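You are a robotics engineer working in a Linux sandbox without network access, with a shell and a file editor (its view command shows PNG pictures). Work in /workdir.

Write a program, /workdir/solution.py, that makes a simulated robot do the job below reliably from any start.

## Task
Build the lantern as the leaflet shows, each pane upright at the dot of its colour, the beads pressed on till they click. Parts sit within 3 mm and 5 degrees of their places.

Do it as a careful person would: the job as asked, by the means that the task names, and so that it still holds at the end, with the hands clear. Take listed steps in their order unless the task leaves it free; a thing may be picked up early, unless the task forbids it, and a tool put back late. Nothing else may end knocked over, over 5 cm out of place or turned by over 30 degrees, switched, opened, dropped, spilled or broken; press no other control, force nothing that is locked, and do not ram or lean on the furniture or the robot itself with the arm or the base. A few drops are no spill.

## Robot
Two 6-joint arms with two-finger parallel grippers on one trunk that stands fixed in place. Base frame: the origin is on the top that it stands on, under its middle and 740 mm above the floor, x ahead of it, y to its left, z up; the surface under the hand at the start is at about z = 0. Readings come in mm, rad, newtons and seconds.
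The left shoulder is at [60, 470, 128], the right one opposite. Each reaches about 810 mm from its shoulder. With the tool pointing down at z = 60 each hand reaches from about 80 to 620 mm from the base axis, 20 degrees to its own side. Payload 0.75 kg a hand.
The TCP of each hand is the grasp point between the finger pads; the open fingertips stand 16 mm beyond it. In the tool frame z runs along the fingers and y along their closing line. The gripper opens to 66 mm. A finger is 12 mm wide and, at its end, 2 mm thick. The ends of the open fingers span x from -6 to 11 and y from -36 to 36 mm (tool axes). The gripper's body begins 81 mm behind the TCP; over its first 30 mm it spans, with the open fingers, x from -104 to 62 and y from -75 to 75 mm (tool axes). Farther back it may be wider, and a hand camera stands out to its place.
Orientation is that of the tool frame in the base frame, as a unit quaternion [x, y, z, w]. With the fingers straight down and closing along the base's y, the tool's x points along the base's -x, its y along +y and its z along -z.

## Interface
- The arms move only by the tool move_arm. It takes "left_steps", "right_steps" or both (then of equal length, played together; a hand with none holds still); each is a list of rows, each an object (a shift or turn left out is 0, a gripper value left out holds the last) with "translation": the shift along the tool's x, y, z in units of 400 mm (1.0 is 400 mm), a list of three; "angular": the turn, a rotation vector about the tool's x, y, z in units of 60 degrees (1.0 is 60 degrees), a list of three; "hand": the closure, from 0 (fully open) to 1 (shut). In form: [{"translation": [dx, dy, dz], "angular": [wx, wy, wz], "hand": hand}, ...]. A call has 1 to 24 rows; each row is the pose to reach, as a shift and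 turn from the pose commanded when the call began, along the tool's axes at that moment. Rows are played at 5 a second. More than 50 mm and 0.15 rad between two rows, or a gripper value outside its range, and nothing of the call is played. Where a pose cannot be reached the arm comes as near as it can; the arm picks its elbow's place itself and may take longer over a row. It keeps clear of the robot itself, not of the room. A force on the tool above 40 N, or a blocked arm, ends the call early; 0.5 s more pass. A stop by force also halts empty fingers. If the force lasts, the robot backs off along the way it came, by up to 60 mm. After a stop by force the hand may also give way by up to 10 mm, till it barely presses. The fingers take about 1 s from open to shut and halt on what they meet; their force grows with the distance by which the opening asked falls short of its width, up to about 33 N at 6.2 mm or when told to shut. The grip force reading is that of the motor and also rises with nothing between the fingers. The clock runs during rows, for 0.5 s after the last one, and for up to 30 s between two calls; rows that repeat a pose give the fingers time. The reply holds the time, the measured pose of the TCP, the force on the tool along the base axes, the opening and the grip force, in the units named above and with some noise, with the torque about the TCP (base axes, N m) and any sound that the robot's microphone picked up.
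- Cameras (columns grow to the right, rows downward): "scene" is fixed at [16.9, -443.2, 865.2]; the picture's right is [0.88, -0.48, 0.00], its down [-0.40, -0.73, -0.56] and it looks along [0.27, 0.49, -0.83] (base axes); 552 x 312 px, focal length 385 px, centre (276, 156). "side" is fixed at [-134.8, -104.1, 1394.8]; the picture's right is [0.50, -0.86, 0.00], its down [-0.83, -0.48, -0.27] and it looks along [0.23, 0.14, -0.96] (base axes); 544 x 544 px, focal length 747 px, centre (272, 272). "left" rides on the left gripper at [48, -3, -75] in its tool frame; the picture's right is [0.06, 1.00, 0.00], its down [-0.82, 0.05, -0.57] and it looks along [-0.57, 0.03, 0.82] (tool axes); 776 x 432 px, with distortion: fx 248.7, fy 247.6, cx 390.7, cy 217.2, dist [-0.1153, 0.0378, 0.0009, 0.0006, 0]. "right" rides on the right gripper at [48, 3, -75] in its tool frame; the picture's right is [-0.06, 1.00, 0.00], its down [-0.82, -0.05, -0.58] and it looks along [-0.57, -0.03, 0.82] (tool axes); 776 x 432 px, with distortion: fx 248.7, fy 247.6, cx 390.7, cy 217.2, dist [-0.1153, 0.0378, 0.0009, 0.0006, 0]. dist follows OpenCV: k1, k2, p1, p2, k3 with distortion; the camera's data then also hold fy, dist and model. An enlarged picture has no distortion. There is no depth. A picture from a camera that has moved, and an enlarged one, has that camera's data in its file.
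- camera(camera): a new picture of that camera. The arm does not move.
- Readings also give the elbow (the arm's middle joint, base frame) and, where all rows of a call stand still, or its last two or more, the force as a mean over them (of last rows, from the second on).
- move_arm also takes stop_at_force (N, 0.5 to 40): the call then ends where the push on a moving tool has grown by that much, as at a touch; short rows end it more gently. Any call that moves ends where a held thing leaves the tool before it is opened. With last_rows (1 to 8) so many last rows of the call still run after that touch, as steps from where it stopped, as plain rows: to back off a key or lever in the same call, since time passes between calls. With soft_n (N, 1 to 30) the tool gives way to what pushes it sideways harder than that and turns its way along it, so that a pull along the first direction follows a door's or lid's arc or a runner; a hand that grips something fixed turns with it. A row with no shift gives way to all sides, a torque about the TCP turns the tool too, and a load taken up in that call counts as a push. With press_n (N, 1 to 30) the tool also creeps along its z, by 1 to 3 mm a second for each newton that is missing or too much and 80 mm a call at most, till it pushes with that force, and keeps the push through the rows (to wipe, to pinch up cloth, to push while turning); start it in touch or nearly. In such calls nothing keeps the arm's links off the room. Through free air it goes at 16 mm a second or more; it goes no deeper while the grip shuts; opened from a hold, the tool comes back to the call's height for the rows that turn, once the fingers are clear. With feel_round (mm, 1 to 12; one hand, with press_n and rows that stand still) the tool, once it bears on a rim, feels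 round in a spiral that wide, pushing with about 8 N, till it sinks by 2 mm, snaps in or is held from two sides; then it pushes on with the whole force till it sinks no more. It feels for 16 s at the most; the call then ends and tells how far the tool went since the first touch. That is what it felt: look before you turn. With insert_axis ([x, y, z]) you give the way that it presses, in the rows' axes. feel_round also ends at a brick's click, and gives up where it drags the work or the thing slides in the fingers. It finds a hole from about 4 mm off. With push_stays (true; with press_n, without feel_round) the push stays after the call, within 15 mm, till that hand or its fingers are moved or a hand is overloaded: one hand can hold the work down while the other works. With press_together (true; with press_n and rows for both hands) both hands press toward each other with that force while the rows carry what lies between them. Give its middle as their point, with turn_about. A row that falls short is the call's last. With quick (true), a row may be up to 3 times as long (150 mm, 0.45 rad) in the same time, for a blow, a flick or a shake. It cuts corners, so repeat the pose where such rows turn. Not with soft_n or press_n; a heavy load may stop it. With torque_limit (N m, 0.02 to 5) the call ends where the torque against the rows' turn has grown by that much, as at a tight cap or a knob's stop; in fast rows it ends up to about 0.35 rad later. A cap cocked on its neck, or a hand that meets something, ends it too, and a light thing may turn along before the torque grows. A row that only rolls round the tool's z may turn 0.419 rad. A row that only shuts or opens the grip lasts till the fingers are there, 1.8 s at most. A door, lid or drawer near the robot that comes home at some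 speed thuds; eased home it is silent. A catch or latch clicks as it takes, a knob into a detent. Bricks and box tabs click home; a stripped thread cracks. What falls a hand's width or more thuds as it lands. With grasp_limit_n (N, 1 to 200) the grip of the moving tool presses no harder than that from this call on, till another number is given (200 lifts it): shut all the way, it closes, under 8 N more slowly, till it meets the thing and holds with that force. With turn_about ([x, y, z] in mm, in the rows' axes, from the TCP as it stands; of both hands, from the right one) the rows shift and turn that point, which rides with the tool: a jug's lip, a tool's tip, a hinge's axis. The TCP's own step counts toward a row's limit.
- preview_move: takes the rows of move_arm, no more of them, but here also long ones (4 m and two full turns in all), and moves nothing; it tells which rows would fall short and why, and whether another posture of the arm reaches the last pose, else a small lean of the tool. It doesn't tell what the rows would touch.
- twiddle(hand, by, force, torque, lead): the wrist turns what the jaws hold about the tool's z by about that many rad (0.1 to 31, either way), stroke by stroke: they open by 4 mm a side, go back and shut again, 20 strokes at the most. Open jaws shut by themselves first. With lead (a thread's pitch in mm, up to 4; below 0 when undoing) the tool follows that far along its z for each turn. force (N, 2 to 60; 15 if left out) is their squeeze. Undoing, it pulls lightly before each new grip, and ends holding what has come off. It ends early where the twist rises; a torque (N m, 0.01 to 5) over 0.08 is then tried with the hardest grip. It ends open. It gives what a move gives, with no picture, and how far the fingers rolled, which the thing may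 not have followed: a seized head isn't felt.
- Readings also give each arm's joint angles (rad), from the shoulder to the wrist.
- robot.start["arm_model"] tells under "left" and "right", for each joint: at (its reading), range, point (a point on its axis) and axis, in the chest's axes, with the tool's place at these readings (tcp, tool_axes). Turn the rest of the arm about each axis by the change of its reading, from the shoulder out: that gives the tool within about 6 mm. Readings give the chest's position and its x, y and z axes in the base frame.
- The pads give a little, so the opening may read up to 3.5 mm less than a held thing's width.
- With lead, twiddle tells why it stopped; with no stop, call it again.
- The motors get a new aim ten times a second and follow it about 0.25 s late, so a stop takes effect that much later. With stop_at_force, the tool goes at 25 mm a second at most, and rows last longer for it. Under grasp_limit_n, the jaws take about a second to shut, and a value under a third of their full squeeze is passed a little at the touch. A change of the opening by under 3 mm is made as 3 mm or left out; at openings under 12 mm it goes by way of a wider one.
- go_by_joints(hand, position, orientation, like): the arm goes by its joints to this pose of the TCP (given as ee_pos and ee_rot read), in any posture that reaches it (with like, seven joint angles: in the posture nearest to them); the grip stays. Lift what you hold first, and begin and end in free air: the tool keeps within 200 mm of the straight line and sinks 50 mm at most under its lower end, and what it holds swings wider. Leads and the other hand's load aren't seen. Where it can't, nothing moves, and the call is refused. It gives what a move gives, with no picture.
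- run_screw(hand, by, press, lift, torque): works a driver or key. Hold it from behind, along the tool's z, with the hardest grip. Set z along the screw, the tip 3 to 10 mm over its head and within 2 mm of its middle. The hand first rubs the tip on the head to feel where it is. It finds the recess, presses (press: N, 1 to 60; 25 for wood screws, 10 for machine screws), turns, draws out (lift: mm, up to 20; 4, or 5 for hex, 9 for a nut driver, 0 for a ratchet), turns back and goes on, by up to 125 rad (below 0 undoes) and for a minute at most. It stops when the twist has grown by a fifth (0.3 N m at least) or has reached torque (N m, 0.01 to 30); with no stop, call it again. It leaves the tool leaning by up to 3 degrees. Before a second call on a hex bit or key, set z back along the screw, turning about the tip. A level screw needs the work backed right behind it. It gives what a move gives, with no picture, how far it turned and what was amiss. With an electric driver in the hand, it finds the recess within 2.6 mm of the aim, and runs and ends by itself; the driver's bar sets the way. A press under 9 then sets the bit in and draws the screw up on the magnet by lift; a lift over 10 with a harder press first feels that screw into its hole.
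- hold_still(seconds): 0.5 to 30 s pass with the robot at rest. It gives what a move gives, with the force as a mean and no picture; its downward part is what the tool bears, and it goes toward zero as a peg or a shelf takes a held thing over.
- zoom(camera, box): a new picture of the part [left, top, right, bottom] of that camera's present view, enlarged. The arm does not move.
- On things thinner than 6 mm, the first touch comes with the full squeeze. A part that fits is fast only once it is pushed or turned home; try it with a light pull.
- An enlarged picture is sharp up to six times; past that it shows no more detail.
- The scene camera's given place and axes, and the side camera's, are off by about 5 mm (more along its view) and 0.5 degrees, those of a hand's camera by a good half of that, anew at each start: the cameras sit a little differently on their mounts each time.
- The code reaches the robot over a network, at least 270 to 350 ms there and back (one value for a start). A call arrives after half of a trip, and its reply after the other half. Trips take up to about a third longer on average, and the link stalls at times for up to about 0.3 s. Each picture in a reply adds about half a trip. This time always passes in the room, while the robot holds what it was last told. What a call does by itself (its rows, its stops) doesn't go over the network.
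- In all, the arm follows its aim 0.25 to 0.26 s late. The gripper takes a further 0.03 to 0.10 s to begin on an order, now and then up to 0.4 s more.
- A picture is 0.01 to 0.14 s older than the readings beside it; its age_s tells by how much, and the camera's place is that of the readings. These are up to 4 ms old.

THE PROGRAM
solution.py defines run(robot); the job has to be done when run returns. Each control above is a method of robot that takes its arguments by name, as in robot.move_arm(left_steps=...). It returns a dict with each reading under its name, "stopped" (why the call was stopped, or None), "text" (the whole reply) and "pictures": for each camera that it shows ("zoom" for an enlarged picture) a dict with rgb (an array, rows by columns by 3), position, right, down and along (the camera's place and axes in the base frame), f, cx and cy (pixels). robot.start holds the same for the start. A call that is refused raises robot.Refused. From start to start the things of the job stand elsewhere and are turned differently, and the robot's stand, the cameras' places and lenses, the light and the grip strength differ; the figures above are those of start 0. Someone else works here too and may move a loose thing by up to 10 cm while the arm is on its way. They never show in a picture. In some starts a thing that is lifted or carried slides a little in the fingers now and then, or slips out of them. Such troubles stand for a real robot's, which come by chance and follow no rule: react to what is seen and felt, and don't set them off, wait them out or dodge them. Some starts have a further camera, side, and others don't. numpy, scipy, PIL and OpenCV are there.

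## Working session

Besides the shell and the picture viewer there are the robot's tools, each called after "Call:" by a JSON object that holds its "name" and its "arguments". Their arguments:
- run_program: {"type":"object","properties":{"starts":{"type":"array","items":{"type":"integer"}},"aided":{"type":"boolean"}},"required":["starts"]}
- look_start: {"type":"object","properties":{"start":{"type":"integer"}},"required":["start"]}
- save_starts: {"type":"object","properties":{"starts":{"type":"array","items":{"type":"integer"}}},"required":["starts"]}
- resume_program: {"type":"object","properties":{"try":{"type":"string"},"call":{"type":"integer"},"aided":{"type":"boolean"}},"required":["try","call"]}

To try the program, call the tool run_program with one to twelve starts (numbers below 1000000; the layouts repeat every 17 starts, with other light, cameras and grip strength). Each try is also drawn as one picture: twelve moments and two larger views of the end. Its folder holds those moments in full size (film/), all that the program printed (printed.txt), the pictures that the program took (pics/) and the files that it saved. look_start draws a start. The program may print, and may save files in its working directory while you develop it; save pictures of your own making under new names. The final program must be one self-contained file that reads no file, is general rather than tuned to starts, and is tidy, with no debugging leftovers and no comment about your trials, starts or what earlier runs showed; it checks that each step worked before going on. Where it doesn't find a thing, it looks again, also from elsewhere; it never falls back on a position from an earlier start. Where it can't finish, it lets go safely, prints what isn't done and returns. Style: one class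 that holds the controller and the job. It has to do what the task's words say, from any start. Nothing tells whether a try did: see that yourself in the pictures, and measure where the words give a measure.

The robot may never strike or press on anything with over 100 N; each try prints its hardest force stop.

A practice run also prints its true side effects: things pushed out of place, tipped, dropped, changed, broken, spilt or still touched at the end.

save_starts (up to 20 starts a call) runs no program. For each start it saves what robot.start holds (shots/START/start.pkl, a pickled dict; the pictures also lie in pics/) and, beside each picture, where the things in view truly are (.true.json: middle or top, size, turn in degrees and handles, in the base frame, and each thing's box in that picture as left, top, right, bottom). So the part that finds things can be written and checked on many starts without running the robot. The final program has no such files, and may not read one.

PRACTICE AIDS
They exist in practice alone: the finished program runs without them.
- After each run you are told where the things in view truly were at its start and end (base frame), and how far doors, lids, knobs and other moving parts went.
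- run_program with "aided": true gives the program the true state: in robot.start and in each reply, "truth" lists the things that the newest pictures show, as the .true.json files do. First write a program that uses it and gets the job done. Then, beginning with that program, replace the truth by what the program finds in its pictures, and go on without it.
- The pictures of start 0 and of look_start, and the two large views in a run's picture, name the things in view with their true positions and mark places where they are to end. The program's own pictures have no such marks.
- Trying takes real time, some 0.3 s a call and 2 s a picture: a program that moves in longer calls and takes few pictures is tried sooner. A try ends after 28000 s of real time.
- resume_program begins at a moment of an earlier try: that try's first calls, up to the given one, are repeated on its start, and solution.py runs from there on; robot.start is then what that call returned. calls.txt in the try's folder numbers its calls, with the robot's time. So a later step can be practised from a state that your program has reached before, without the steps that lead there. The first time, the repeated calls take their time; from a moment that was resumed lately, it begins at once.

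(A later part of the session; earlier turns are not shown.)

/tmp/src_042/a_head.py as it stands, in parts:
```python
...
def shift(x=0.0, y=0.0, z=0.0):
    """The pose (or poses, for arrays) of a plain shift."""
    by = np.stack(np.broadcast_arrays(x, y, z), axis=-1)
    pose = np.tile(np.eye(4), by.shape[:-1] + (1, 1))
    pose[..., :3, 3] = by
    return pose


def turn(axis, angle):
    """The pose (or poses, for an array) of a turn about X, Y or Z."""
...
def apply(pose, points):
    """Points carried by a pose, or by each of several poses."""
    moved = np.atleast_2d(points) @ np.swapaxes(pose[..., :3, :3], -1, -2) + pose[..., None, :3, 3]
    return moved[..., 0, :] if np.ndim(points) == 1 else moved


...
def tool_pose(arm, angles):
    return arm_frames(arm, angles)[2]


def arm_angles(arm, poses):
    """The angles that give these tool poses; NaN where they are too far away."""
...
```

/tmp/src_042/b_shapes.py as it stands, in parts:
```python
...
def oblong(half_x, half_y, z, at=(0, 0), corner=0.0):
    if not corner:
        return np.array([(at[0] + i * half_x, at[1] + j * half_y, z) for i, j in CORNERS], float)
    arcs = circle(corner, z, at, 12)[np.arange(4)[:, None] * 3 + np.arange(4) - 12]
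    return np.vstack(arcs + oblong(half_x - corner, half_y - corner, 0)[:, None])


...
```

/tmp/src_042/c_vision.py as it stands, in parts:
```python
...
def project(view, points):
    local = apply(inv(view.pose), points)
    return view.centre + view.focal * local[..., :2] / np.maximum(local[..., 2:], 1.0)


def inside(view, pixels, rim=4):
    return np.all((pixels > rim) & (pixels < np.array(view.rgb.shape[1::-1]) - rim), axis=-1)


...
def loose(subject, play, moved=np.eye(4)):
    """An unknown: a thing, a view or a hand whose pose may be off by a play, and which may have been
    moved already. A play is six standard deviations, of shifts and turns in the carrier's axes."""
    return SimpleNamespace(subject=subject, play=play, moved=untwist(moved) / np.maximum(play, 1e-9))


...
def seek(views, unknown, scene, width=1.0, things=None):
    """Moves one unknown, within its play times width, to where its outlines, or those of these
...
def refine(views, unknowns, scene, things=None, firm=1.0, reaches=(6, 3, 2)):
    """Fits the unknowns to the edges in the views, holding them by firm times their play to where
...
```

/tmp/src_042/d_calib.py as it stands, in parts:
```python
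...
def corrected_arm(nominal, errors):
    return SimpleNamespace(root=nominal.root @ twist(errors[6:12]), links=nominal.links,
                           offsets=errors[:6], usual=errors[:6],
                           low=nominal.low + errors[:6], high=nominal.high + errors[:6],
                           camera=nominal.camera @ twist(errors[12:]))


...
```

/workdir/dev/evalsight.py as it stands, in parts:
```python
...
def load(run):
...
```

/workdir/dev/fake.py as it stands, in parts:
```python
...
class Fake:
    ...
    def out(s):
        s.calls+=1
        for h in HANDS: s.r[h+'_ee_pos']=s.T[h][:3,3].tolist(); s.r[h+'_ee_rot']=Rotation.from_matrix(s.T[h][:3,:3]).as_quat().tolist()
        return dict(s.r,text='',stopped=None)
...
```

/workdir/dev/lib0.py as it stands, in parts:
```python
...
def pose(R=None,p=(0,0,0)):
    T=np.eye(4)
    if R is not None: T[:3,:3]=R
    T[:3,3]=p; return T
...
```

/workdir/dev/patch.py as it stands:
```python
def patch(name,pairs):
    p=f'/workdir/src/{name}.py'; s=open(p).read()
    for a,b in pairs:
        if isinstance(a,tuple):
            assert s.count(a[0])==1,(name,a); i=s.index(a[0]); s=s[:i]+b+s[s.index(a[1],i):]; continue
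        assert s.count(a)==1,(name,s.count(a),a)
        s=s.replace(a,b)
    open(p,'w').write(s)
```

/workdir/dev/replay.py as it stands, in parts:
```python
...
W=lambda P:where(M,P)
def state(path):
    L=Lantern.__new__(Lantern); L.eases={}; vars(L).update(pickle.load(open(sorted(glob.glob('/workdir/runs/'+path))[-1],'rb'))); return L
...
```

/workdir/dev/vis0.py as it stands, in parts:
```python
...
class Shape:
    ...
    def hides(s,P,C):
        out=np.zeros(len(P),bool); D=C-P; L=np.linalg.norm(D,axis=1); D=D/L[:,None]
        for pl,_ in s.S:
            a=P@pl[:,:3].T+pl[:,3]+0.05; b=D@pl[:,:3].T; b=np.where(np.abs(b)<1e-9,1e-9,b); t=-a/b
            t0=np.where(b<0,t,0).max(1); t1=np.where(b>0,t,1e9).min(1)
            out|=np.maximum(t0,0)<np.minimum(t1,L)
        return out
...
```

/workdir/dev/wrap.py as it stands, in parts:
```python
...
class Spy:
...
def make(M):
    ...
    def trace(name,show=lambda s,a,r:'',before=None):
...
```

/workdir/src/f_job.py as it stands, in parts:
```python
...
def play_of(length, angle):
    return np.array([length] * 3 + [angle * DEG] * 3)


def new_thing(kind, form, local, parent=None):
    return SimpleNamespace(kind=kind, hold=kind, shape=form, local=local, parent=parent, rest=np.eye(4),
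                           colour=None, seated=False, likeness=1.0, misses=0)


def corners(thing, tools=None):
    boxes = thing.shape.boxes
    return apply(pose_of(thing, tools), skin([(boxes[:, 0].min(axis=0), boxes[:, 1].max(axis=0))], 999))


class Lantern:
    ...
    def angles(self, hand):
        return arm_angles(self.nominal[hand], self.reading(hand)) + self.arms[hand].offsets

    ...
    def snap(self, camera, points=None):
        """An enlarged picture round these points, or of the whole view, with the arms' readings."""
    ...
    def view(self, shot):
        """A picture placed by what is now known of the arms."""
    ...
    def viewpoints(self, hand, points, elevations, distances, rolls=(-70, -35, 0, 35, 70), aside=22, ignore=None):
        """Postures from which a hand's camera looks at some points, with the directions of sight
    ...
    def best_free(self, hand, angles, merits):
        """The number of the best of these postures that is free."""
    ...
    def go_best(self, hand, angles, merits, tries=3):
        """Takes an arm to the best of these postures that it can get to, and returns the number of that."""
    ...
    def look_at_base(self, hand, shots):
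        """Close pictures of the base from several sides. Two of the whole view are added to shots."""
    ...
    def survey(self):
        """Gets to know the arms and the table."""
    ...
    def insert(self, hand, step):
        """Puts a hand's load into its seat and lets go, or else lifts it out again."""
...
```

```bash
cd /workdir && head -c 1500 truth_all.txt; echo; grep -c . truth_all.txt; sed -n 1,16p runs/042_start89/log.txt | cut -c1-220; grep -n "RAISE\|locate" runs/042_start89/log.txt | cut -c1-170 | head -50
```

```text
--- 0
   battery tea light [261.0, 355.0, 18.0] [38.0, 38.0, 36.0] 102.0 0 {}
   cap bead [86.0, -159.0, 9.0] [18.0, 18.0, 18.0] -105.0 0 {}
   cap bead [124.0, -33.0, 9.0] [18.0, 18.0, 18.0] -102.0 0 {}
   cap bead [140.0, 6.0, 9.0] [18.0, 18.0, 18.0] -158.0 0 {}
   cap bead [193.0, -39.0, 9.0] [18.0, 18.0, 18.0] -4.0 0 {}
   grooved post [85.0, 229.0, 45.0] [24.0, 24.0, 90.0] 174.0 0 {}
   grooved post [165.0, 96.0, 45.0] [24.0, 24.0, 90.0] -75.0 0 {}
   grooved post [268.0, 280.0, 45.0] [24.0, 24.0, 90.0] 59.0 0 {}
   grooved post [344.0, 208.0, 45.0] [24.0, 24.0, 90.0] -125.0 0 {}
   lantern base [320.0, 52.0, 62.0] [124.0, 124.0, 124.0] 156.0 0 {}
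   lantern pane [228.0, -263.0, 51.0] [69.0, 3.0, 89.0] -5.0 2 {}
   lantern pane [233.0, -214.0, 51.0] [69.0, 3.0, 89.0] -5.0 2 {}
   lantern pane [238.0, -161.0, 51.0] [69.0, 3.0, 89.0] -5.0 2 {}
   lantern pane [242.0, -114.0, 51.0] [69.0, 3.0, 89.0] -5.0 2 {}
   lantern roof [357.0, 515.0, 21.0] [118.0, 118.0, 42.0] 36.0 0 {}
   slotted block [235.0, -187.0, 11.0] [184.0, 80.0, 22.0] -95.0 0 {}
--- 1
   battery tea light [104.0, 27.0, 18.0] [38.0, 38.0, 36.0] 174.0 0 {}
   cap bead [54.0, -143.0, 9.0] [18.0, 18.0, 18.0] 136.0 0 {}
   cap bead [129.0, -117.0, 9.0] [18.0, 18.0, 18.0] -74.0 0 {}
   cap bead [161.0, -252.0, 9.0] [18.0, 18.0, 18.0] 68.0 0 {}
   cap bead [266.0, -127.0, 9.0] [18.0, 18.0, 18.0] 50.0 0 {}
   grooved post [99.0, 82.0, 45.0] [24.0, 24.0, 90.0] 111.0 0 {}
   grooved post [157.0, -27.0, 45.0] [24.0, 24
289
[21 42s] find_base (73.1 305.0 0.0|0.0 0.0 63.2)
[62 128s] calibrate True (95.6 268.8 0.0|0.0 0.0 60.1) {'green': 2, 'blue': 1, 'red': 3, 'yellow': 0} [0.29 0.32 0.19 0.4  0.79 0.54 0.43 0.2  0.33 0.31 0.25 0.66 0.14 0.21 0.24 0.16]
[62 128s] find leaflet 0.26@497,-30
[62 128s] find block 0.14@363,-209
[62 128s] find_panes green:0.24 blue:0.27 red:0.25 yellow:0.32
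[62 128s] find roof 0.32@357,282
[62 128s] try_out 0.10 (170.5 -53.2 12.0|-48.4 80.3 48.4)
[62 128s] find_fallen 0 
[62 128s] find post 0.15@176,-45 0.14@244,-100 0.21@318,-40 0.20@201,11
[62 128s] find light 0.22@292,126
[62 128s] find bead 0.15@237,-268 0.14@240,-193 0.12@75,-199 0.16@328,-74 0.13@626,-673
[62 128s] take_stock True
[62 128s] CHECKPOINT survey real 149 cpu 18
[62 128s] choose light left at (291.9 125.7 0.0|0.0 0.0 0.0) tilt 0
[65 149s] locate light True gain 0.57 li91/180 (291.1 123.6 3.4|0.0 0.0 0.0)
[70 157s] close_on gap 35.5 force 33.4 (-1.2 0.0 20.6|-142.5 109.9 -0.4)
15:[65 149s] locate light True gain 0.57 li91/180 (291.1 123.6 3.4|0.0 0.0 0.0)
37:[106 225s] locate post False gain 0.31 po27/76 (318.5 -40.2 0.0|0.0 0.0 16.9)
38:[106 225s] RAISE in take RuntimeError("the post isn't where it was")
62:[142 321s] locate post True gain 0.73 po88/77 (315.4 -41.1 1.1|0.0 0.0 81.7)
90:[189 408s] locate post False gain 0.29 po24/75 (175.2 -37.0 0.0|0.0 0.0 56.2)
91:[189 408s] RAISE in take RuntimeError("the post isn't where it was")
105:[211 470s] locate post True gain 0.25 po33/74 (173.9 -37.5 -0.3|0.0 0.0 63.6)
136:[258 560s] locate post True gain 0.70 po55/74 (237.5 -99.7 -1.3|0.0 0.0 68.1)
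166:[303 649s] locate post True gain 0.53 po60/74 (198.0 11.2 -0.0|0.0 0.0 57.7)
194:[347 746s] locate block True gain 0.35 bl42/223 pa35/154 pa2/105 pa20/90 pa14/159 (365.5 -214.7 0.1|0.0 0.0 72.7)
195:[347 746s] locate pane True gain 0.83 pa54/151 (-73.6 5.5 6.0|-1.9 -1.9 90.0)
198:[362 780s] locate pane True gain 0.34 pa48/409 (-10.2 -8.0 48.3|-0.2 130.9 0.9)
199:[366 789s] locate pane True gain 0.88 pa67/99 (-9.9 -10.6 47.4|-1.4 130.4 3.1)
227:[413 882s] locate block True gain 0.40 bl31/292 pa93/249 pa12/101 pa21/102 (363.1 -213.0 2.1|0.0 0.0 72.8)
228:[413 882s] locate pane True gain 0.85 pa95/248 (25.1 5.6 6.0|0.7 0.7 90.0)
231:[429 920s] locate pane True gain 0.51 pa56/400 (-10.3 -5.9 51.4|-0.1 131.3 0.8)
232:[435 937s] locate pane True gain 0.82 pa87/223 (-10.3 -8.3 51.1|-1.2 131.2 2.9)
258:[484 1036s] locate block True gain 0.30 bl64/161 pa30/181 pa20/110 (364.7 -216.2 1.4|0.0 0.0 71.9)
259:[484 1036s] locate pane True gain 0.56 pa52/180 (-23.0 6.8 6.0|-2.5 -2.5 90.0)
262:[500 1074s] locate pane True gain 0.45 pa44/399 (-12.8 -7.9 49.9|-0.2 130.6 0.7)
263:[504 1083s] locate pane True gain 0.86 pa76/223 (-12.7 -9.7 50.6|-1.1 130.9 2.4)
329:[618 1288s] locate block True gain 0.45 bl60/188 pa49/219 (362.1 -218.3 -0.9|0.0 0.0 71.0)
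330:[618 1288s] locate pane True gain 0.52 pa58/168 (80.0 6.7 6.0|-3.7 -3.7 89.9)
333:[632 1324s] locate pane True gain 0.32 pa46/388 (-11.8 -5.7 47.1|-0.2 126.5 0.7)
334:[637 1341s] locate pane True gain 0.85 pa66/189 (-12.5 -8.5 46.3|-1.0 125.9 3.1)
363:[688 1451s] locate roof True gain 0.68 ro88/255 (355.3 280.1 2.2|0.0 0.0 66.6)
386:[728 1533s] locate bead True gain 0.91 be75/66 (317.0 -83.5 0.3|0.0 0.0 0.0)
424:[785 1640s] locate bead True gain 0.72 be55/69 (65.2 -205.1 -0.1|0.0 0.0 0.0)
450:[824 1714s] locate bead True gain 0.88 be96/76 (227.2 -196.4 -0.5|0.0 0.0 0.0)
498:[897 1839s] locate bead False gain 0.23 be16/48 (617.5 -669.0 0.0|0.0 0.0 0.0)
499:[897 1839s] RAISE in take RuntimeError("the bead isn't where it was")
509:[920 1895s] locate bead False gain 0.16 be16/65 (620.8 -672.6 0.0|0.0 0.0 0.0)
510:[920 1895s] RAISE in take RuntimeError("the bead isn't where it was")
520:[942 1951s] locate bead False gain 0.21 be10/55 (620.8 -672.1 0.0|0.0 0.0 0.0)
521:[942 1951s] RAISE in take RuntimeError("the bead isn't where it was")
531:[962 2001s] locate bead False gain 0.12 be4/65 (616.7 -674.8 0.0|0.0 0.0 0.0)
532:[962 2001s] RAISE in take RuntimeError("the bead isn't where it was")
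542:[985 2065s] locate bead True gain 0.89 be85/74 (240.7 -267.4 0.4|0.0 0.0 0.0)
547:[997 2098s] locate bead True gain 0.90 be90/65 (129.0 0.9 -0.8|0.0 0.0 30.0)
```

```bash
cd /workdir && cat > dev/evalfar.py <<'EOF'
import sys; sys.path.insert(0,'/workdir/dev')
from evalsight import *
import re
KN={'battery tea light':'light','cap bead':'bead','grooved post':'post','lantern base':'base','lantern roof':'roof','slotted block':'block'}
def truth(S):
    t=open('/workdir/truth_all.txt').read().split('--- ')[1+S%17]; out=[]
    for m in re.finditer(r'   (.*?) (\[.*?\]) \[.*?\] (\S+)',t):
        if m[1] in KN: k=KN[m[1]]; out.append(new_thing(k,SHAPES[k](),shift(*eval(m[2])[:2])@turn(Z,float(m[3])*DEG)))
    return out
def placed(L,S):
    T=truth(S); b=next(t for t in T if t.kind=='base')
    m=min((L.base.local@turn(Z,i*QUARTER)@inv(b.local) for i in range(4)),key=lambda m:-np.trace(m[:3,:3]))
    for t in T: t.local=m@t.local
    return T
def table_err(v,w):
    pts=np.array([(x,y,0.) for x in (100,250,400) for y in (-300,-100,100,300)]); px=project(w,pts); ok=inside(w,px)
    rays=np.c_[(px-v.centre)/v.focal,np.ones(len(px))]@v.pose[:3,:3].T; hit=v.pose[:3,3]-rays*(v.pose[2,3]/rays[:,2:])
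    return (hit-pts)[ok,:2]
def true_views(L,S,shots):
    T=placed(L,S); out=[]
    for s in shots:
        w=L.view(s)
        for p in (play_of(4,1),play_of(2,.5),play_of(1,.2)): g=seek([w],loose(w,p),T,things=T)
        refine([w],[loose(w,play_of(3,1))],T,T); out.append((w,g))
    return out
if __name__=='__main__':
  for run in sys.argv[1:]:
    S=int(run.split('start')[1]); L0=state(f'{run}/ck_*survey*'); L,shots=load(run); L.arms=L0.arms; L.base=L0.base
    print(run,W(L.base.local))
    for h in HANDS:
        print('  ',h,'close',np.round([s.angles[h][:3] for s in shots[7:] if s.camera==h and s.picture['f']>300],1).tolist())
    whole=[s for s in shots[1:] if s.picture['f']<300]
    for s,(w,g) in zip(whole,true_views(L,S,whole)):
        v=L.view(s); e=table_err(v,w)
        print('  ',s.camera[0],np.round(s.angles[s.camera],1),f'gain {g:.2f} mean',e.mean(axis=0).round(1),'max',np.linalg.norm(e,axis=1).max().round(1),W(inv(v.pose)@w.pose))
EOF
cd dev && python3 evalfar.py 042_start89 039_start72 042_start90
```

```text
042_start89 (95.6 268.8 0.0|0.0 0.0 60.1)
   left close [[-0.9, 2.0, -1.6], [-1.6, 2.2, -1.7], [-2.1, 2.1, -1.6], [-1.2, 2.2, -1.7], [-1.4, 2.3, -1.7], [-1.8, 2.2, -1.7], [-1.2, 2.0, -1.6], [-1.8, 2.0, -1.6]]
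   right close [[1.3, 1.4, -1.1], [1.4, 1.4, -1.2], [1.5, 1.2, -0.8], [1.6, 1.5, -1.2], [1.4, 1.2, -0.8], [1.4, 1.2, -0.8], [1.4, 1.2, -0.8], [1.4, 1.2, -0.8]]
   l [ 0.2  1.6 -1.1 -0.3  2.  -1.2] gain 0.55 mean [-2.3 -9.6] max 11.5 (8.9 -5.1 2.4|-1.3 -1.4 0.3)
   l [-0.7  1.7 -1.2 -0.3  2.1 -0.9] gain 0.63 mean [-4.4 -1.6] max 6.2 (0.8 0.8 0.5|-0.3 0.1 -0.2)
   l [-0.8  1.6 -1.  -0.2  1.7 -1.6] gain 0.60 mean [-6.  -4.5] max 10.2 (-1.5 1.7 2.5|-0.5 0.0 -0.1)
   r [-0.2  1.6 -1.1  0.3  2.   1.2] gain 0.87 mean [16.9  6.4] max 19.3 (-1.6 -1.3 6.1|0.0 -1.4 -1.3)
   r [ 0.8  1.7 -1.2  0.3  2.1  0.9] gain 0.60 mean [10.8  6.6] max 21.3 (-0.4 -2.8 1.1|0.6 -0.3 -0.6)
   r [ 0.8  1.6 -1.   0.2  1.7  1.6] gain 0.66 mean [5.6 6.3] max 14.8 (-0.2 -0.8 4.7|0.1 -0.7 -0.8)
   l [-0.9  2.  -1.6 -0.4  2.1 -1. ] gain 0.59 mean [-2.1  0.4] max 4.7 (0.2 -2.4 0.6|-0.4 -0.0 -0.2)
   l [-1.4  2.3 -1.7 -0.2  2.  -1. ] gain 0.64 mean [ 1.  -0.6] max 1.6 (-0.2 -0.4 -1.4|0.1 0.0 -0.0)
   r [ 1.3  1.4 -1.1  0.6  1.3  0.7] gain 0.61 mean [-0.7 -0.6] max 2.7 (0.7 0.5 1.9|0.1 -0.1 -0.3)
   r [ 1.4  1.2 -0.8  0.   1.4 -1. ] gain 0.65 mean [-0.2 -0.3] max 1.8 (0.2 -3.1 0.6|-0.3 0.1 -0.3)
039_start72 (97.7 266.5 0.0|0.0 0.0 60.3)
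   left close [[-0.9, 2.0, -1.6], [-1.6, 1.8, -1.5], [-2.0, 2.0, -1.6], [-1.3, 2.2, -1.7], [-1.2, 2.1, -1.6], [-1.5, 2.1, -1.7], [-1.7, 2.2, -1.7], [-1.9, 2.2, -1.7]]
   right close [[1.3, 1.4, -1.2], [1.4, 1.5, -1.2], [1.5, 1.3, -0.8], [1.6, 1.5, -1.3], [1.4, 1.3, -0.9], [1.4, 1.3, -0.9], [1.4, 1.3, -0.9], [1.4, 1.3, -0.9]]
   l [ 0.2  1.6 -1.1 -0.3  2.  -1.2] gain 0.51 mean [-3.6 -7.5] max 10.0 (9.3 -3.7 4.2|-0.8 -1.5 0.1)
   l [-0.7  1.8 -1.2 -0.3  2.1 -0.9] gain 0.66 mean [-3.8 -0.8] max 5.9 (0.1 0.2 0.2|-0.3 0.1 -0.3)
   l [-0.6  1.6 -1.1 -0.4  1.6 -1.7] gain 0.61 mean [-5.  -2.6] max 8.7 (-1.9 -0.1 0.8|-0.5 -0.1 -0.2)
   r [-0.2  1.6 -1.1  0.3  2.   1.2] gain 0.88 mean [7.4 4. ] max 8.7 (-4.9 1.3 4.5|0.2 0.1 -0.7)
   r [ 0.8  1.7 -1.2  0.3  2.1  0.9] gain 0.69 mean [7.7 3.8] max 14.4 (-0.3 -1.3 1.4|0.5 -0.1 -0.3)
   r [ 0.8  1.6 -1.   0.2  1.7  1.6] gain 0.72 mean [3.5 3.7] max 10.9 (3.1 -2.3 4.7|0.0 -0.8 -0.7)
   l [-0.9  2.  -1.6 -0.4  2.1 -1. ] gain 0.61 mean [-2.5 -0.3] max 4.7 (0.0 -1.7 0.3|-0.3 0.0 -0.3)
   l [-1.2  2.1 -1.6  0.   2.1  0.6] gain 0.65 mean [-1.1  0.8] max 3.7 (-1.3 -0.7 0.3|-0.1 0.2 -0.1)
   r [ 1.3  1.4 -1.2  0.6  1.3  0.7] gain 0.65 mean [ 0.  -0.1] max 1.1 (0.1 0.2 1.5|0.1 -0.1 -0.1)
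   r [ 1.4  1.3 -0.9  0.   1.4 -1. ] gain 0.62 mean [-0.3 -0.4] max 1.7 (0.2 -3.1 0.2|-0.3 0.1 -0.3)
042_start90 (158.0 48.5 0.0|0.0 0.0 16.0)
   left close [[-1.0, 1.3, -1.1], [-1.4, 1.3, -1.0], [-1.7, 1.3, -1.0], [-1.3, 1.3, -1.0], [-1.5, 2.0, -1.6], [-1.3, 2.0, -1.6], [-1.4, 1.2, -0.8], [-1.1, 1.1, -0.7]]
   right close [[1.2, 1.2, -1.0], [1.5, 1.3, -1.0], [1.4, 1.8, -1.5], [1.1, 2.1, -1.6], [1.1, 0.9, -0.4], [1.5, 1.0, -0.5], [1.5, 1.3, -1.1], [1.5, 1.8, -1.5]]
   l [ 0.2  1.6 -1.1 -0.3  2.  -1.2] gain 0.69 mean [ 1.6 -0.1] max 1.7 (-0.5 1.2 -0.1|0.1 0.3 -0.0)
   l [-0.7  1.7 -1.2 -0.3  2.1 -0.9] gain 0.71 mean [-0.  -0.3] max 2.4 (-1.6 0.1 -1.1|0.1 0.3 -0.3)
   l [-0.8  1.6 -1.  -0.2  1.7 -1.6] gain 0.67 mean [ 0.4 -0.8] max 2.6 (-0.3 -1.6 -1.6|-0.3 0.2 -0.2)
   r [-0.2  1.6 -1.1  0.3  2.   1.2] gain 0.00 mean [0. 0.] max 0.0 (0.0 0.0 0.0|0.0 0.0 -0.0)
   r [ 0.7  1.7 -1.2  0.3  2.1  0.9] gain 0.69 mean [1.1 0.8] max 4.9 (0.8 1.7 2.7|0.2 0.0 -0.4)
   r [ 0.8  1.6 -1.   0.2  1.7  1.6] gain 0.73 mean [-0.1  0.7] max 3.2 (1.8 -0.4 1.1|0.0 -0.1 -0.4)
   l [-1.   1.3 -1.1 -0.4  1.8 -0.7] gain 0.63 mean [-0.5 -0.1] max 2.5 (-1.2 -0.6 -1.3|-0.2 0.2 -0.2)
   l [-1.5  2.  -1.6  0.3  1.4  1.2] gain 0.65 mean [-0.4 -0.1] max 2.2 (0.0 2.2 -0.1|0.2 0.1 -0.2)
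   r [ 1.2  1.2 -1.   0.4  1.7  1.1] gain 0.78 mean [-0.2 -0.3] max 2.7 (-0.6 1.7 0.6|0.3 0.1 -0.3)
   r [ 1.1  0.9 -0.4  0.5  2.1  0.6] gain 0.75 mean [ 0.2 -1. ] max 2.5 (-1.1 0.4 0.3|0.1 0.2 -0.2)
```

```bash
cd /workdir && cat > /tmp/p4.py <<'EOF'
import sys; sys.path.insert(0,'/workdir/dev')
from patch import patch
patch('f_job',[
('''        angles, _, shown = self.viewpoints(hand, points, (30, 42, 55, 70, 82), (300, 360, 430, 520), ignore=self.base)
''','''        angles, _, shown = self.viewpoints(hand, points, (30, 42, 55, 70, 82), (300, 380, 480, 600, 720),
                                           range(-160, 180, 40), ignore=self.base)
'''),
('''            novelty = np.linalg.norm((angles[:, None] - visited) * (2, 1.5, 1.5, 1, 1, 0.5), axis=2).min(axis=1)
            visited.append(angles[self.go_best(hand, angles, np.minimum(novelty, 1.5) + 3 * shown - far / 500)])
            close.append(self.snap(hand, points + 0.35 * (points - points.mean(axis=0))))
''','''            novelty = np.linalg.norm((angles[:, None] - visited) * (3, 1.5, 1.5, 1, 1, 0.4), axis=2).min(axis=1)
            best = self.go_best(hand, angles, np.minimum(novelty, 2) + 3 * shown - far / 600)
            visited.append(angles[best])
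            close.append(self.snap(hand, points + (0.1 + far[best] / 1200) * (points - points.mean(axis=0))))
'''),
('''        visited, close = [self.angles(hand)], []''','''        visited, close = [np.full(6, 9.0)], []'''),
])
EOF
cp src/f_job.py /tmp/f_job_before_cal.py; python3 /tmp/p4.py; cat > /tmp/post.py <<'EOF'
import sys; sys.path.insert(0,'/workdir/dev')
from replay import *
for run in sys.argv[1:]:
    L=state(f'{run}/ck_*survey*'); L.scene=[L.base]; L.floor=260.; print(run,W(L.base.local))
    for h in HANDS:
        got=[]
        def gb(hand,angles,merits): b=L.best_free(hand,angles,merits); P=tool_pose(L.arms[hand],angles[b]); got.append(np.r_[angles[b],np.linalg.norm(P[:3,3]-L.base.local[:3,3])/1000]); return b
        L.go_best=gb; L.snap=lambda *a:None; L.park=lambda h:None; t=time.time(); L.look_at_base(h,[])
        print(h,f'{time.time()-t:.1f}s',' | '.join(' '.join(f'{x:.1f}' for x in g) for g in got))
EOF
python3 /tmp/post.py 042_start89 042_start90 042_start64 039_start78
```

```text
042_start89 (95.6 268.8 0.0|0.0 0.0 60.1)
left 0.1s -1.1 2.2 -1.6 -0.3 2.0 -0.9 0.4 | -2.2 2.2 -1.7 0.5 2.0 0.9 0.4 | -1.7 2.1 -1.6 0.3 2.0 0.7 0.4 | -1.1 2.2 -1.6 -0.3 2.0 -0.9 0.4 | -1.1 2.2 -1.6 -0.3 2.0 -0.9 0.4 | -1.1 2.2 -1.6 -0.3 2.0 -0.9 0.4 | -1.1 2.2 -1.6 -0.3 2.0 -0.9 0.4 | -1.1 2.2 -1.6 -0.3 2.0 -0.9 0.4
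right 0.2s 1.2 1.4 -1.3 0.7 1.2 0.7 0.4 | 1.5 1.0 -0.5 -0.2 1.5 -1.7 0.4 | 1.7 2.0 -1.8 -0.3 1.1 -0.4 0.5 | 1.1 0.9 -0.4 0.8 1.6 1.5 0.4 | 1.5 1.4 -1.2 -0.1 0.8 -2.7 0.4 | 1.6 1.4 -0.7 0.2 1.4 2.3 0.6 | 1.5 1.5 -1.4 0.3 0.9 1.3 0.4 | 1.3 1.3 -1.1 0.0 1.3 -1.1 0.4
042_start90 (158.0 48.5 0.0|0.0 0.0 16.0)
left 0.2s -0.7 1.5 -1.3 -0.7 1.7 -1.5 0.4 | -1.2 1.6 -1.4 0.0 1.4 2.2 0.4 | -1.4 1.4 -1.1 -0.1 1.6 -2.5 0.4 | -1.9 1.4 -1.2 0.6 1.8 1.1 0.4 | -2.3 2.1 -1.7 0.9 1.7 1.3 0.4 | -1.5 2.3 -1.7 0.1 1.6 -0.1 0.4 | -0.5 2.2 -1.7 -0.8 1.7 -1.4 0.4 | -1.2 1.9 -1.7 -0.2 1.1 -2.7 0.4
right 0.2s 1.0 1.4 -1.2 0.6 1.4 1.9 0.4 | 1.3 1.3 -1.0 -0.1 1.4 -2.1 0.4 | 1.6 1.5 -1.3 -0.1 1.2 2.8 0.4 | 0.8 2.4 -2.1 0.8 1.2 1.4 0.4 | 1.4 2.2 -1.9 -0.3 1.1 -1.3 0.4 | 2.2 1.8 -1.6 -0.9 1.5 -1.7 0.5 | 1.7 1.0 -0.5 -0.5 2.0 -0.9 0.4 | 1.3 1.0 -0.5 0.3 2.1 0.7 0.4
042_start64 (468.4 -21.0 0.0|0.0 0.0 -1.3)
left 0.2s -0.7 1.2 -1.0 -0.4 1.2 -2.4 0.3 | -0.8 1.1 -0.8 0.1 1.2 2.5 0.3 | -1.4 1.7 -1.6 0.8 1.3 0.6 0.4 | -0.5 2.2 -1.8 -0.6 1.1 -1.7 0.6 | -0.3 1.4 -1.3 -0.9 1.4 -1.7 0.4 | -0.9 1.8 -1.6 -0.0 0.8 -2.9 0.4 | -0.9 2.0 -1.6 0.3 1.3 1.4 0.6 | -0.9 1.1 -0.4 0.0 2.0 -0.1 0.4
right 0.2s 0.6 1.3 -1.1 0.4 1.2 2.3 0.4 | 0.8 1.2 -1.0 -0.0 1.2 -2.6 0.4 | 1.4 1.6 -1.4 -0.9 1.3 -1.8 0.4 | 0.8 2.0 -1.8 -0.3 0.9 -1.4 0.4 | 1.1 0.9 -0.5 -0.6 1.7 -1.6 0.4 | 0.5 1.9 -1.8 0.6 1.2 0.8 0.4 | 0.1 1.5 -0.9 0.9 1.8 1.4 0.6 | 1.0 1.0 -0.5 0.0 1.6 2.3 0.4
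039_start78 (222.1 79.0 0.0|0.0 0.0 80.4)
left 0.2s -0.6 1.6 -1.4 -0.7 1.6 -1.6 0.3 | -1.0 1.4 -1.1 0.1 1.7 1.7 0.4 | -1.2 1.9 -1.6 -0.1 1.2 -2.5 0.3 | -1.7 1.5 -1.3 0.6 1.7 1.2 0.3 | -1.2 1.9 -1.7 0.0 1.1 2.9 0.3 | -1.0 1.4 -1.0 -0.4 1.8 -1.7 0.4 | -1.4 1.3 -0.9 0.2 2.0 0.1 0.4 | -0.6 1.1 -0.9 -0.7 2.1 -0.8 0.3
right 0.2s 0.9 1.2 -1.0 0.6 1.4 1.9 0.3 | 1.2 1.3 -1.1 0.0 1.1 -2.7 0.3 | 1.7 0.9 -0.5 -0.7 1.8 -1.4 0.3 | 1.5 1.9 -1.7 0.0 1.2 1.0 0.4 | 2.0 1.5 -1.3 -1.0 1.5 -1.6 0.4 | 1.4 1.3 -0.8 -0.0 1.5 2.7 0.4 | 0.7 1.7 -1.6 0.9 1.2 1.8 0.4 | 1.4 2.0 -1.7 -0.3 0.9 -2.6 0.4
```

```bash
cd /workdir && cat > /tmp/p5.py <<'EOF'
import sys; sys.path.insert(0,'/workdir/dev')
from patch import patch
patch('f_job',[
('''    def viewpoints(self, hand, points, elevations, distances, rolls=(-70, -35, 0, 35, 70), aside=22, ignore=None):
        """Postures from which a hand's camera looks at some points, with the directions of sight
        and the share of the points that nothing hides."""
''','''    def viewpoints(self, hand, points, elevations, distances, rolls, aside=22, pans=(0,), ignore=None):
        """Postures from which a hand's camera looks at some points, with the directions of sight and the
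        share of the points that nothing hides. The tool is rolled, panned and tilted aside from each."""
'''),
('''        poses = eyes[:, None] @ turn(Z, np.array(rolls) * DEG) @ turn(Y, aside * DEG) @ shift(*-arm.camera[:3, 3])
''','''        turns = np.array([turn(Z, roll * DEG) @ turn(X, pan * DEG) for roll in rolls for pan in pans])
        poses = eyes[:, None] @ turns @ turn(Y, aside * DEG) @ shift(*-arm.camera[:3, 3])
'''),
])
EOF
python3 /tmp/p5.py; cat > dev/simcal.py <<'EOF'
import sys; sys.path.insert(0,'/workdir/dev')
from evalfar import *
L=state('042_start89/ck_*survey*'); L.floor=260.; L.arms={h:corrected_arm(L.nominal[h],0*ERROR_PLAY) for h in HANDS}
for h in HANDS:
    x,y=L.arms[h].root[:2,3]; P=shift(x+230,y,350)@turn(Y,np.pi); L.reply.update({h+'_ee_pos':P[:3,3],h+'_ee_rot':Rotation.from_matrix(P[:3,:3]).as_quat()})
def pick(hand,dist,rolls,pans,w,cap,pen,n=8,aside=22,old=False):
    points=corners(L.base); angles,_,shown=L.viewpoints(hand,points,(30,42,55,70,82),dist,rolls,aside,pans,ignore=L.base)
    far=np.linalg.norm(tool_pose(L.arms[hand],angles)[:,:3,3]-points.mean(axis=0),axis=1); vis=[L.angles(hand) if old else np.full(6,9.)]
    for _ in range(n):
        nov=np.linalg.norm((angles[:,None]-vis)*w,axis=2).min(axis=1); vis.append(angles[L.best_free(hand,angles,np.minimum(nov,cap)+3*shown-far/pen)])
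    return np.array(vis[1:])
marks=np.vstack([oblong(60,60,DECK),oblong(PITCH,PITCH,ROD_TIP)])
def jac(f,n): f0=f(np.zeros(n)); return np.array([(f(1e-3*e)-f0)/1e-3 for e in np.eye(n)]).T
def sigma(post):
    def un(x): return {h:corrected_arm(L.nominal[h],e*ERROR_PLAY) for h,e in zip(HANDS,x[3:].reshape(2,-1))},L.base.local@shift(*x[:2]*50)@turn(Z,x[2]*.3)
    def f(x,d=0):
        A,B=un(x); return np.concatenate([(apply(inv(tool_pose(A[h],post[h]+d+A[h].offsets)@A[h].camera)@B,marks)*(1,1,.4)).reshape(len(post[h]),-1) for h in HANDS])
    J=jac(lambda x:f(x).ravel(),39); N=jac(lambda d:f(np.zeros(39),d*.002).ravel(),6).reshape(-1,24,6)
    K=np.linalg.solve(J.T@J/.25**2+np.eye(39),J.T/.25**2); R=np.zeros((len(J),len(J)))
    for i,n in enumerate(N): R[24*i:24*i+24,24*i:24*i+24]=n@n.T+.3**2*np.eye(24)
    C=K@R@K.T+(K@J-np.eye(39))@(K@J-np.eye(39)).T; out=[]
    for h,s in zip(HANDS,(1,-1)):
        a=arm_angles(L.arms[h],np.array([shift(x,s*y,30)@turn(Y,np.pi) for x,y in((100,0),(300,0),(450,100),(150,220),(350,300),(400,480))]))
        def g(x): A,B=un(x); return (inv(B)@tool_pose(A[h],a+A[h].offsets))[:,:3,3].ravel()
        G=jac(g,39); out.append(np.sqrt(np.trace(G@C@G.T)/len(a)))
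    return out
R5=(-70,-35,0,35,70); RA=range(-160,180,40)
S={'old':dict(dist=(300,360,430,520),rolls=R5,pans=(0,),w=(2,1.5,1.5,1,1,.5),cap=1.5,pen=500,old=True),
 'far':dict(dist=(300,380,480,600,720),rolls=RA,pans=(0,),w=(3,1.5,1.5,1,1,.4),cap=2,pen=600),
 'pan':dict(dist=(300,380,480,600,720),rolls=R5,pans=(-35,0,35),w=(3,1.5,1.5,1,1,.4),cap=2,pen=600,aside=15),
 'panA':dict(dist=(300,380,480,600,720),rolls=RA,pans=(-35,0,35),w=(3,1.5,1.5,1,1,.4),cap=2,pen=600,aside=15),
 'panB':dict(dist=(300,380,480,600,720),rolls=RA,pans=(-35,0,35),w=(4,1.5,1.5,1,1,.2),cap=3,pen=600,aside=15),
 }
for k,kw in S.items():
    res=[]
    for lay in range(17):
        L.base=next(t for t in truth(lay) if t.kind=='base'); L.scene=[L.base]; post={h:pick(h,**kw) for h in HANDS}; res.append(sigma(post))
        if lay==4: p4=post
    res=np.array(res); print(k,res.mean().round(2),res.max(axis=1).round(1)); print('    ',*[np.round(p4[h][:,0],1) for h in HANDS])
EOF
cd dev && OMP_NUM_THREADS=1 python3 simcal.py
```

```text
old 8.92 [ 9.  12.5 20.9  8.  22.7  8.4 21.1  8.7  6.  10.4  9.2 12.4  9.5 10.1  9.2  7.  23.3]
     [-0.6 -1.2 -2.2 -1.7 -0.9 -1.6 -1.2 -1.3] [1.5 1.5 1.2 1.7 1.6 1.4 1.6 1.6]
far 5.58 [ 5.4  6.8  7.4  5.3 13.4  4.8  7.7  7.   3.8  5.4  4.6  6.7  5.7  5.5  5.5  4.7  8.9]
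     [-0.9 -1.6 -1.3 -1.7 -1.5 -1.2 -1.8 -1.4] [1.2 1.6 1.5 1.5 1.7 1.1 1.5 1.3]
pan 4.05 [4.6 3.6 3.7 4.9 5.4 4.2 4.1 4.7 3.7 4.4 4.3 5.1 3.7 4.  4.2 4.7 5.9]
     [-0.6 -1.2 -2.1 -1.7 -1.3 -0.9 -1.  -1.6] [1.3 1.6 1.8 1.6 0.7 1.2 1.  1.8]
panA 3.44 [3.2 3.7 3.2 4.9 5.4 3.7 4.2 3.9 3.3 3.6 3.1 4.2 4.1 4.1 3.3 3.1 4.9]
     [-0.4  0.3 -1.1 -1.9 -1.4 -0.7 -2.4 -0.8] [1.3 1.8 0.7 1.5 1.2 0.5 2.  1.3]
panB 3.44 [3.7 3.2 4.1 4.1 4.9 3.3 3.4 5.  3.2 3.4 3.6 3.5 3.4 4.3 3.6 2.9 5.1]
     [-0.4  0.3 -1.1 -1.9 -1.5 -2.4 -0.7 -0.8] [1.3 1.8 0.5 1.6 0.7 1.1 1.6 1.1]
```

```bash
cd /workdir && cat > /tmp/p6.py <<'EOF'
import sys; sys.path.insert(0,'/workdir/dev')
from patch import patch
patch('f_job',[
('''range(-160, 180, 40), ignore=self.base)''','''range(-160, 180, 40), 15, (-35, 0, 35), self.base)'''),
])
EOF
python3 /tmp/p6.py; grep -n "viewpoints(" src/f_job.py; cat > solution.py <<'EOF'
import sys; sys.path[:0]=['/workdir/src','/workdir/dev']
import f_job as M, wrap as Wr
def run(robot):
    L=Wr.make(M)(robot); L.survey()
EOF
```

```text
331:    def viewpoints(self, hand, points, elevations, distances, rolls, aside=22, pans=(0,), ignore=None):
391:            angles, sights, shown = self.viewpoints(hand, points, (50, 65, 80), (470, 540), range(-180, 180, 30), 12)
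411:        angles, _, shown = self.viewpoints(hand, points, (30, 42, 55, 70, 82), (300, 380, 480, 600, 720),
752:        angles, sights, share = self.viewpoints(watcher, shown, elevations, (260, 340, 430, 520), range(-60, 61, 30))
754:            angles, sights, share = self.viewpoints(watcher, shown, (*elevations, 54), (200, 260, 340, 460),
```

Call:
{"name": "run_program", "arguments": {"starts": [89,72,53,67]}}

```text
start 89: the program ran to its end; ended at 146 s after 67 calls; force stops 0; side effects: none; picture: runs/049_start89/film.png
truly, at the start (base frame, mm): lantern base middle [95.0, 269.0, 62.0], turned 61.0 degrees; battery tea light middle [295.0, 130.0, 18.0], turned -118.0 degrees; grooved post middle [180.0, -42.0, 45.0], turned -25.0 degrees; grooved post middle [324.0, -34.0, 45.0], turned 83.0 degrees; grooved post middle [206.0, 15.0, 45.0], turned 59.0 degrees; grooved post middle [248.0, -95.0, 45.0], turned -111.0 degrees; lantern pane middle [369.0, -186.0, 51.0], turned -15.0 degrees; lantern pane middle [342.0, -285.0, 51.0], turned -15.0 degrees; lantern pane middle [381.0, -141.0, 51.0], turned -15.0 degrees; lantern pane middle [355.0, -237.0, 51.0], turned -15.0 degrees; lantern roof middle [356.0, 288.0, 21.0], turned 68.0 degrees; cap bead middle [79.0, -206.0, 9.0], turned 66.0 degrees; cap bead middle [242.0, -194.0, 9.0], turned -98.0 degrees; cap bead middle [327.0, -76.0, 9.0], turned -143.0 degrees; cap bead middle [240.0, -268.0, 9.0], turned 23.0 degrees; slotted block middle [362.0, -212.0, 11.0], turned -105.0 degrees
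truly, at the end (base frame, mm): lantern base middle [95.0, 269.0, 62.0], turned 61.0 degrees; battery tea light middle [295.0, 130.0, 18.0], turned -118.0 degrees; grooved post middle [180.0, -42.0, 45.0], turned -25.0 degrees; grooved post middle [324.0, -34.0, 45.0], turned 83.0 degrees; grooved post middle [206.0, 15.0, 45.0], turned 59.0 degrees; grooved post middle [248.0, -95.0, 45.0], turned -111.0 degrees; lantern pane middle [369.0, -186.0, 51.0], turned -15.0 degrees; lantern pane middle [342.0, -285.0, 51.0], turned -15.0 degrees; lantern pane middle [381.0, -141.0, 51.0], turned -15.0 degrees; lantern pane middle [355.0, -237.0, 51.0], turned -15.0 degrees; lantern roof middle [356.0, 288.0, 21.0], turned 68.0 degrees; cap bead middle [79.0, -206.0, 9.0], turned 66.0 degrees; cap bead middle [242.0, -194.0, 9.0], turned -98.0 degrees; cap bead middle [327.0, -76.0, 9.0], turned -143.0 degrees; cap bead middle [240.0, -268.0, 9.0], turned 23.0 degrees; glue stick lid middle [600.0, 460.0, 76.0], turned -40.0 degrees

start 72: the program ran to its end; ended at 167 s after 69 calls; force stops 0; side effects: none; picture: runs/049_start72/film.png
truly, at the start (base frame, mm): lantern base middle [95.0, 269.0, 62.0], turned 61.0 degrees; battery tea light middle [295.0, 130.0, 18.0], turned -118.0 degrees; grooved post middle [180.0, -42.0, 45.0], turned -25.0 degrees; grooved post middle [324.0, -34.0, 45.0], turned 83.0 degrees; grooved post middle [206.0, 15.0, 45.0], turned 59.0 degrees; grooved post middle [248.0, -95.0, 45.0], turned -111.0 degrees; lantern pane middle [369.0, -186.0, 51.0], turned -15.0 degrees; lantern pane middle [342.0, -285.0, 51.0], turned -15.0 degrees; lantern pane middle [381.0, -141.0, 51.0], turned -15.0 degrees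; lantern pane middle [355.0, -237.0, 51.0], turned -15.0 degrees; lantern roof middle [356.0, 288.0, 21.0], turned 68.0 degrees; cap bead middle [79.0, -206.0, 9.0], turned 66.0 degrees; cap bead middle [242.0, -194.0, 9.0], turned -98.0 degrees; cap bead middle [327.0, -76.0, 9.0], turned -143.0 degrees; cap bead middle [240.0, -268.0, 9.0], turned 23.0 degrees; slotted block middle [362.0, -212.0, 11.0], turned -105.0 degrees
truly, at the end (base frame, mm): lantern base middle [95.0, 269.0, 62.0], turned 61.0 degrees; battery tea light middle [295.0, 130.0, 18.0], turned -118.0 degrees; grooved post middle [180.0, -42.0, 45.0], turned -25.0 degrees; grooved post middle [324.0, -34.0, 45.0], turned 83.0 degrees; grooved post middle [206.0, 15.0, 45.0], turned 59.0 degrees; grooved post middle [248.0, -95.0, 45.0], turned -111.0 degrees; lantern pane middle [369.0, -186.0, 51.0], turned -15.0 degrees; lantern pane middle [342.0, -285.0, 51.0], turned -15.0 degrees; lantern pane middle [381.0, -141.0, 51.0], turned -15.0 degrees; lantern pane middle [355.0, -237.0, 51.0], turned -15.0 degrees; lantern roof middle [356.0, 288.0, 21.0], turned 68.0 degrees; cap bead middle [79.0, -206.0, 9.0], turned 66.0 degrees; cap bead middle [242.0, -194.0, 9.0], turned -98.0 degrees; cap bead middle [327.0, -76.0, 9.0], turned -143.0 degrees; cap bead middle [240.0, -268.0, 9.0], turned 23.0 degrees; glue stick lid middle [600.0, 460.0, 76.0], turned -40.0 degrees

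start 53: the program ran to its end; ended at 171 s after 69 calls; force stops 0; side effects: none; picture: runs/049_start53/film.png
truly, at the start (base frame, mm): lantern base middle [346.0, 185.0, 62.0], turned -177.0 degrees; battery tea light middle [455.0, 366.0, 18.0], turned 64.0 degrees; grooved post middle [258.0, 88.0, 45.0], turned 135.0 degrees; grooved post middle [504.0, 421.0, 45.0], turned 97.0 degrees; grooved post middle [241.0, 28.0, 45.0], turned 179.0 degrees; grooved post middle [495.0, 485.0, 45.0], turned 166.0 degrees; lantern pane middle [380.0, -91.0, 51.0], turned -6.0 degrees; lantern pane middle [369.0, -193.0, 51.0], turned -6.0 degrees; lantern pane middle [385.0, -44.0, 51.0], turned -6.0 degrees; lantern pane middle [374.0, -144.0, 51.0], turned -6.0 degrees; lantern roof middle [323.0, 397.0, 21.0], turned -68.0 degrees; cap bead middle [288.0, -113.0, 9.0], turned 63.0 degrees; cap bead middle [86.0, 43.0, 9.0], turned -101.0 degrees; cap bead middle [284.0, 32.0, 9.0], turned 15.0 degrees; cap bead middle [232.0, -54.0, 9.0], turned -145.0 degrees; slotted block middle [377.0, -117.0, 11.0], turned -96.0 degrees
truly, at the end (base frame, mm): lantern base middle [346.0, 185.0, 62.0], turned -177.0 degrees; battery tea light middle [455.0, 366.0, 18.0], turned 64.0 degrees; grooved post middle [258.0, 88.0, 45.0], turned 135.0 degrees; grooved post middle [504.0, 421.0, 45.0], turned 97.0 degrees; grooved post middle [241.0, 28.0, 45.0], turned 179.0 degrees; grooved post middle [495.0, 485.0, 45.0], turned 166.0 degrees; lantern pane middle [380.0, -91.0, 51.0], turned -6.0 degrees; lantern pane middle [369.0, -193.0, 51.0], turned -6.0 degrees; lantern pane middle [385.0, -44.0, 51.0], turned -6.0 degrees; lantern pane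 middle [374.0, -144.0, 51.0], turned -6.0 degrees; lantern roof middle [323.0, 397.0, 21.0], turned -68.0 degrees; cap bead middle [288.0, -113.0, 9.0], turned 63.0 degrees; cap bead middle [86.0, 43.0, 9.0], turned -101.0 degrees; cap bead middle [284.0, 32.0, 9.0], turned 15.0 degrees; cap bead middle [232.0, -54.0, 9.0], turned -145.0 degrees

start 67: the program ran to its end; ended at 150 s after 68 calls; force stops 0; side effects: none; picture: runs/049_start67/film.png
truly, at the start (base frame, mm): lantern base middle [90.0, 223.0, 62.0], turned 0.0 degrees; battery tea light middle [457.0, 95.0, 18.0], turned -20.0 degrees; grooved post middle [364.0, 312.0, 45.0], turned 79.0 degrees; grooved post middle [154.0, 0.0, 45.0], turned 154.0 degrees; grooved post middle [475.0, 8.0, 45.0], turned 155.0 degrees; grooved post middle [331.0, -93.0, 45.0], turned 65.0 degrees; lantern pane middle [328.0, -229.0, 51.0], turned 2.0 degrees; lantern pane middle [332.0, -332.0, 51.0], turned 2.0 degrees; lantern pane middle [327.0, -182.0, 51.0], turned 2.0 degrees; lantern pane middle [330.0, -282.0, 51.0], turned 2.0 degrees; lantern roof middle [255.0, 441.0, 21.0], turned -10.0 degrees; cap bead middle [222.0, 39.0, 9.0], turned 33.0 degrees; cap bead middle [223.0, -114.0, 9.0], turned 40.0 degrees; cap bead middle [321.0, -33.0, 9.0], turned -149.0 degrees; cap bead middle [229.0, -60.0, 9.0], turned -127.0 degrees; slotted block middle [329.0, -256.0, 11.0], turned -88.0 degrees
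truly, at the end (base frame, mm): lantern base middle [90.0, 223.0, 62.0], turned 0.0 degrees; battery tea light middle [457.0, 95.0, 18.0], turned -20.0 degrees; grooved post middle [364.0, 312.0, 45.0], turned 79.0 degrees; grooved post middle [154.0, 0.0, 45.0], turned 154.0 degrees; grooved post middle [475.0, 8.0, 45.0], turned 155.0 degrees; grooved post middle [331.0, -93.0, 45.0], turned 65.0 degrees; lantern pane middle [328.0, -229.0, 51.0], turned 2.0 degrees; lantern pane middle [332.0, -332.0, 51.0], turned 2.0 degrees; lantern pane middle [327.0, -182.0, 51.0], turned 2.0 degrees; lantern pane middle [330.0, -282.0, 51.0], turned 2.0 degrees; lantern roof middle [255.0, 441.0, 21.0], turned -10.0 degrees; cap bead middle [222.0, 39.0, 9.0], turned 33.0 degrees; cap bead middle [223.0, -114.0, 9.0], turned 40.0 degrees; cap bead middle [321.0, -33.0, 9.0], turned -149.0 degrees; cap bead middle [229.0, -60.0, 9.0], turned -127.0 degrees; slotted block middle [329.0, -256.0, 11.0], turned -88.0 degrees
```

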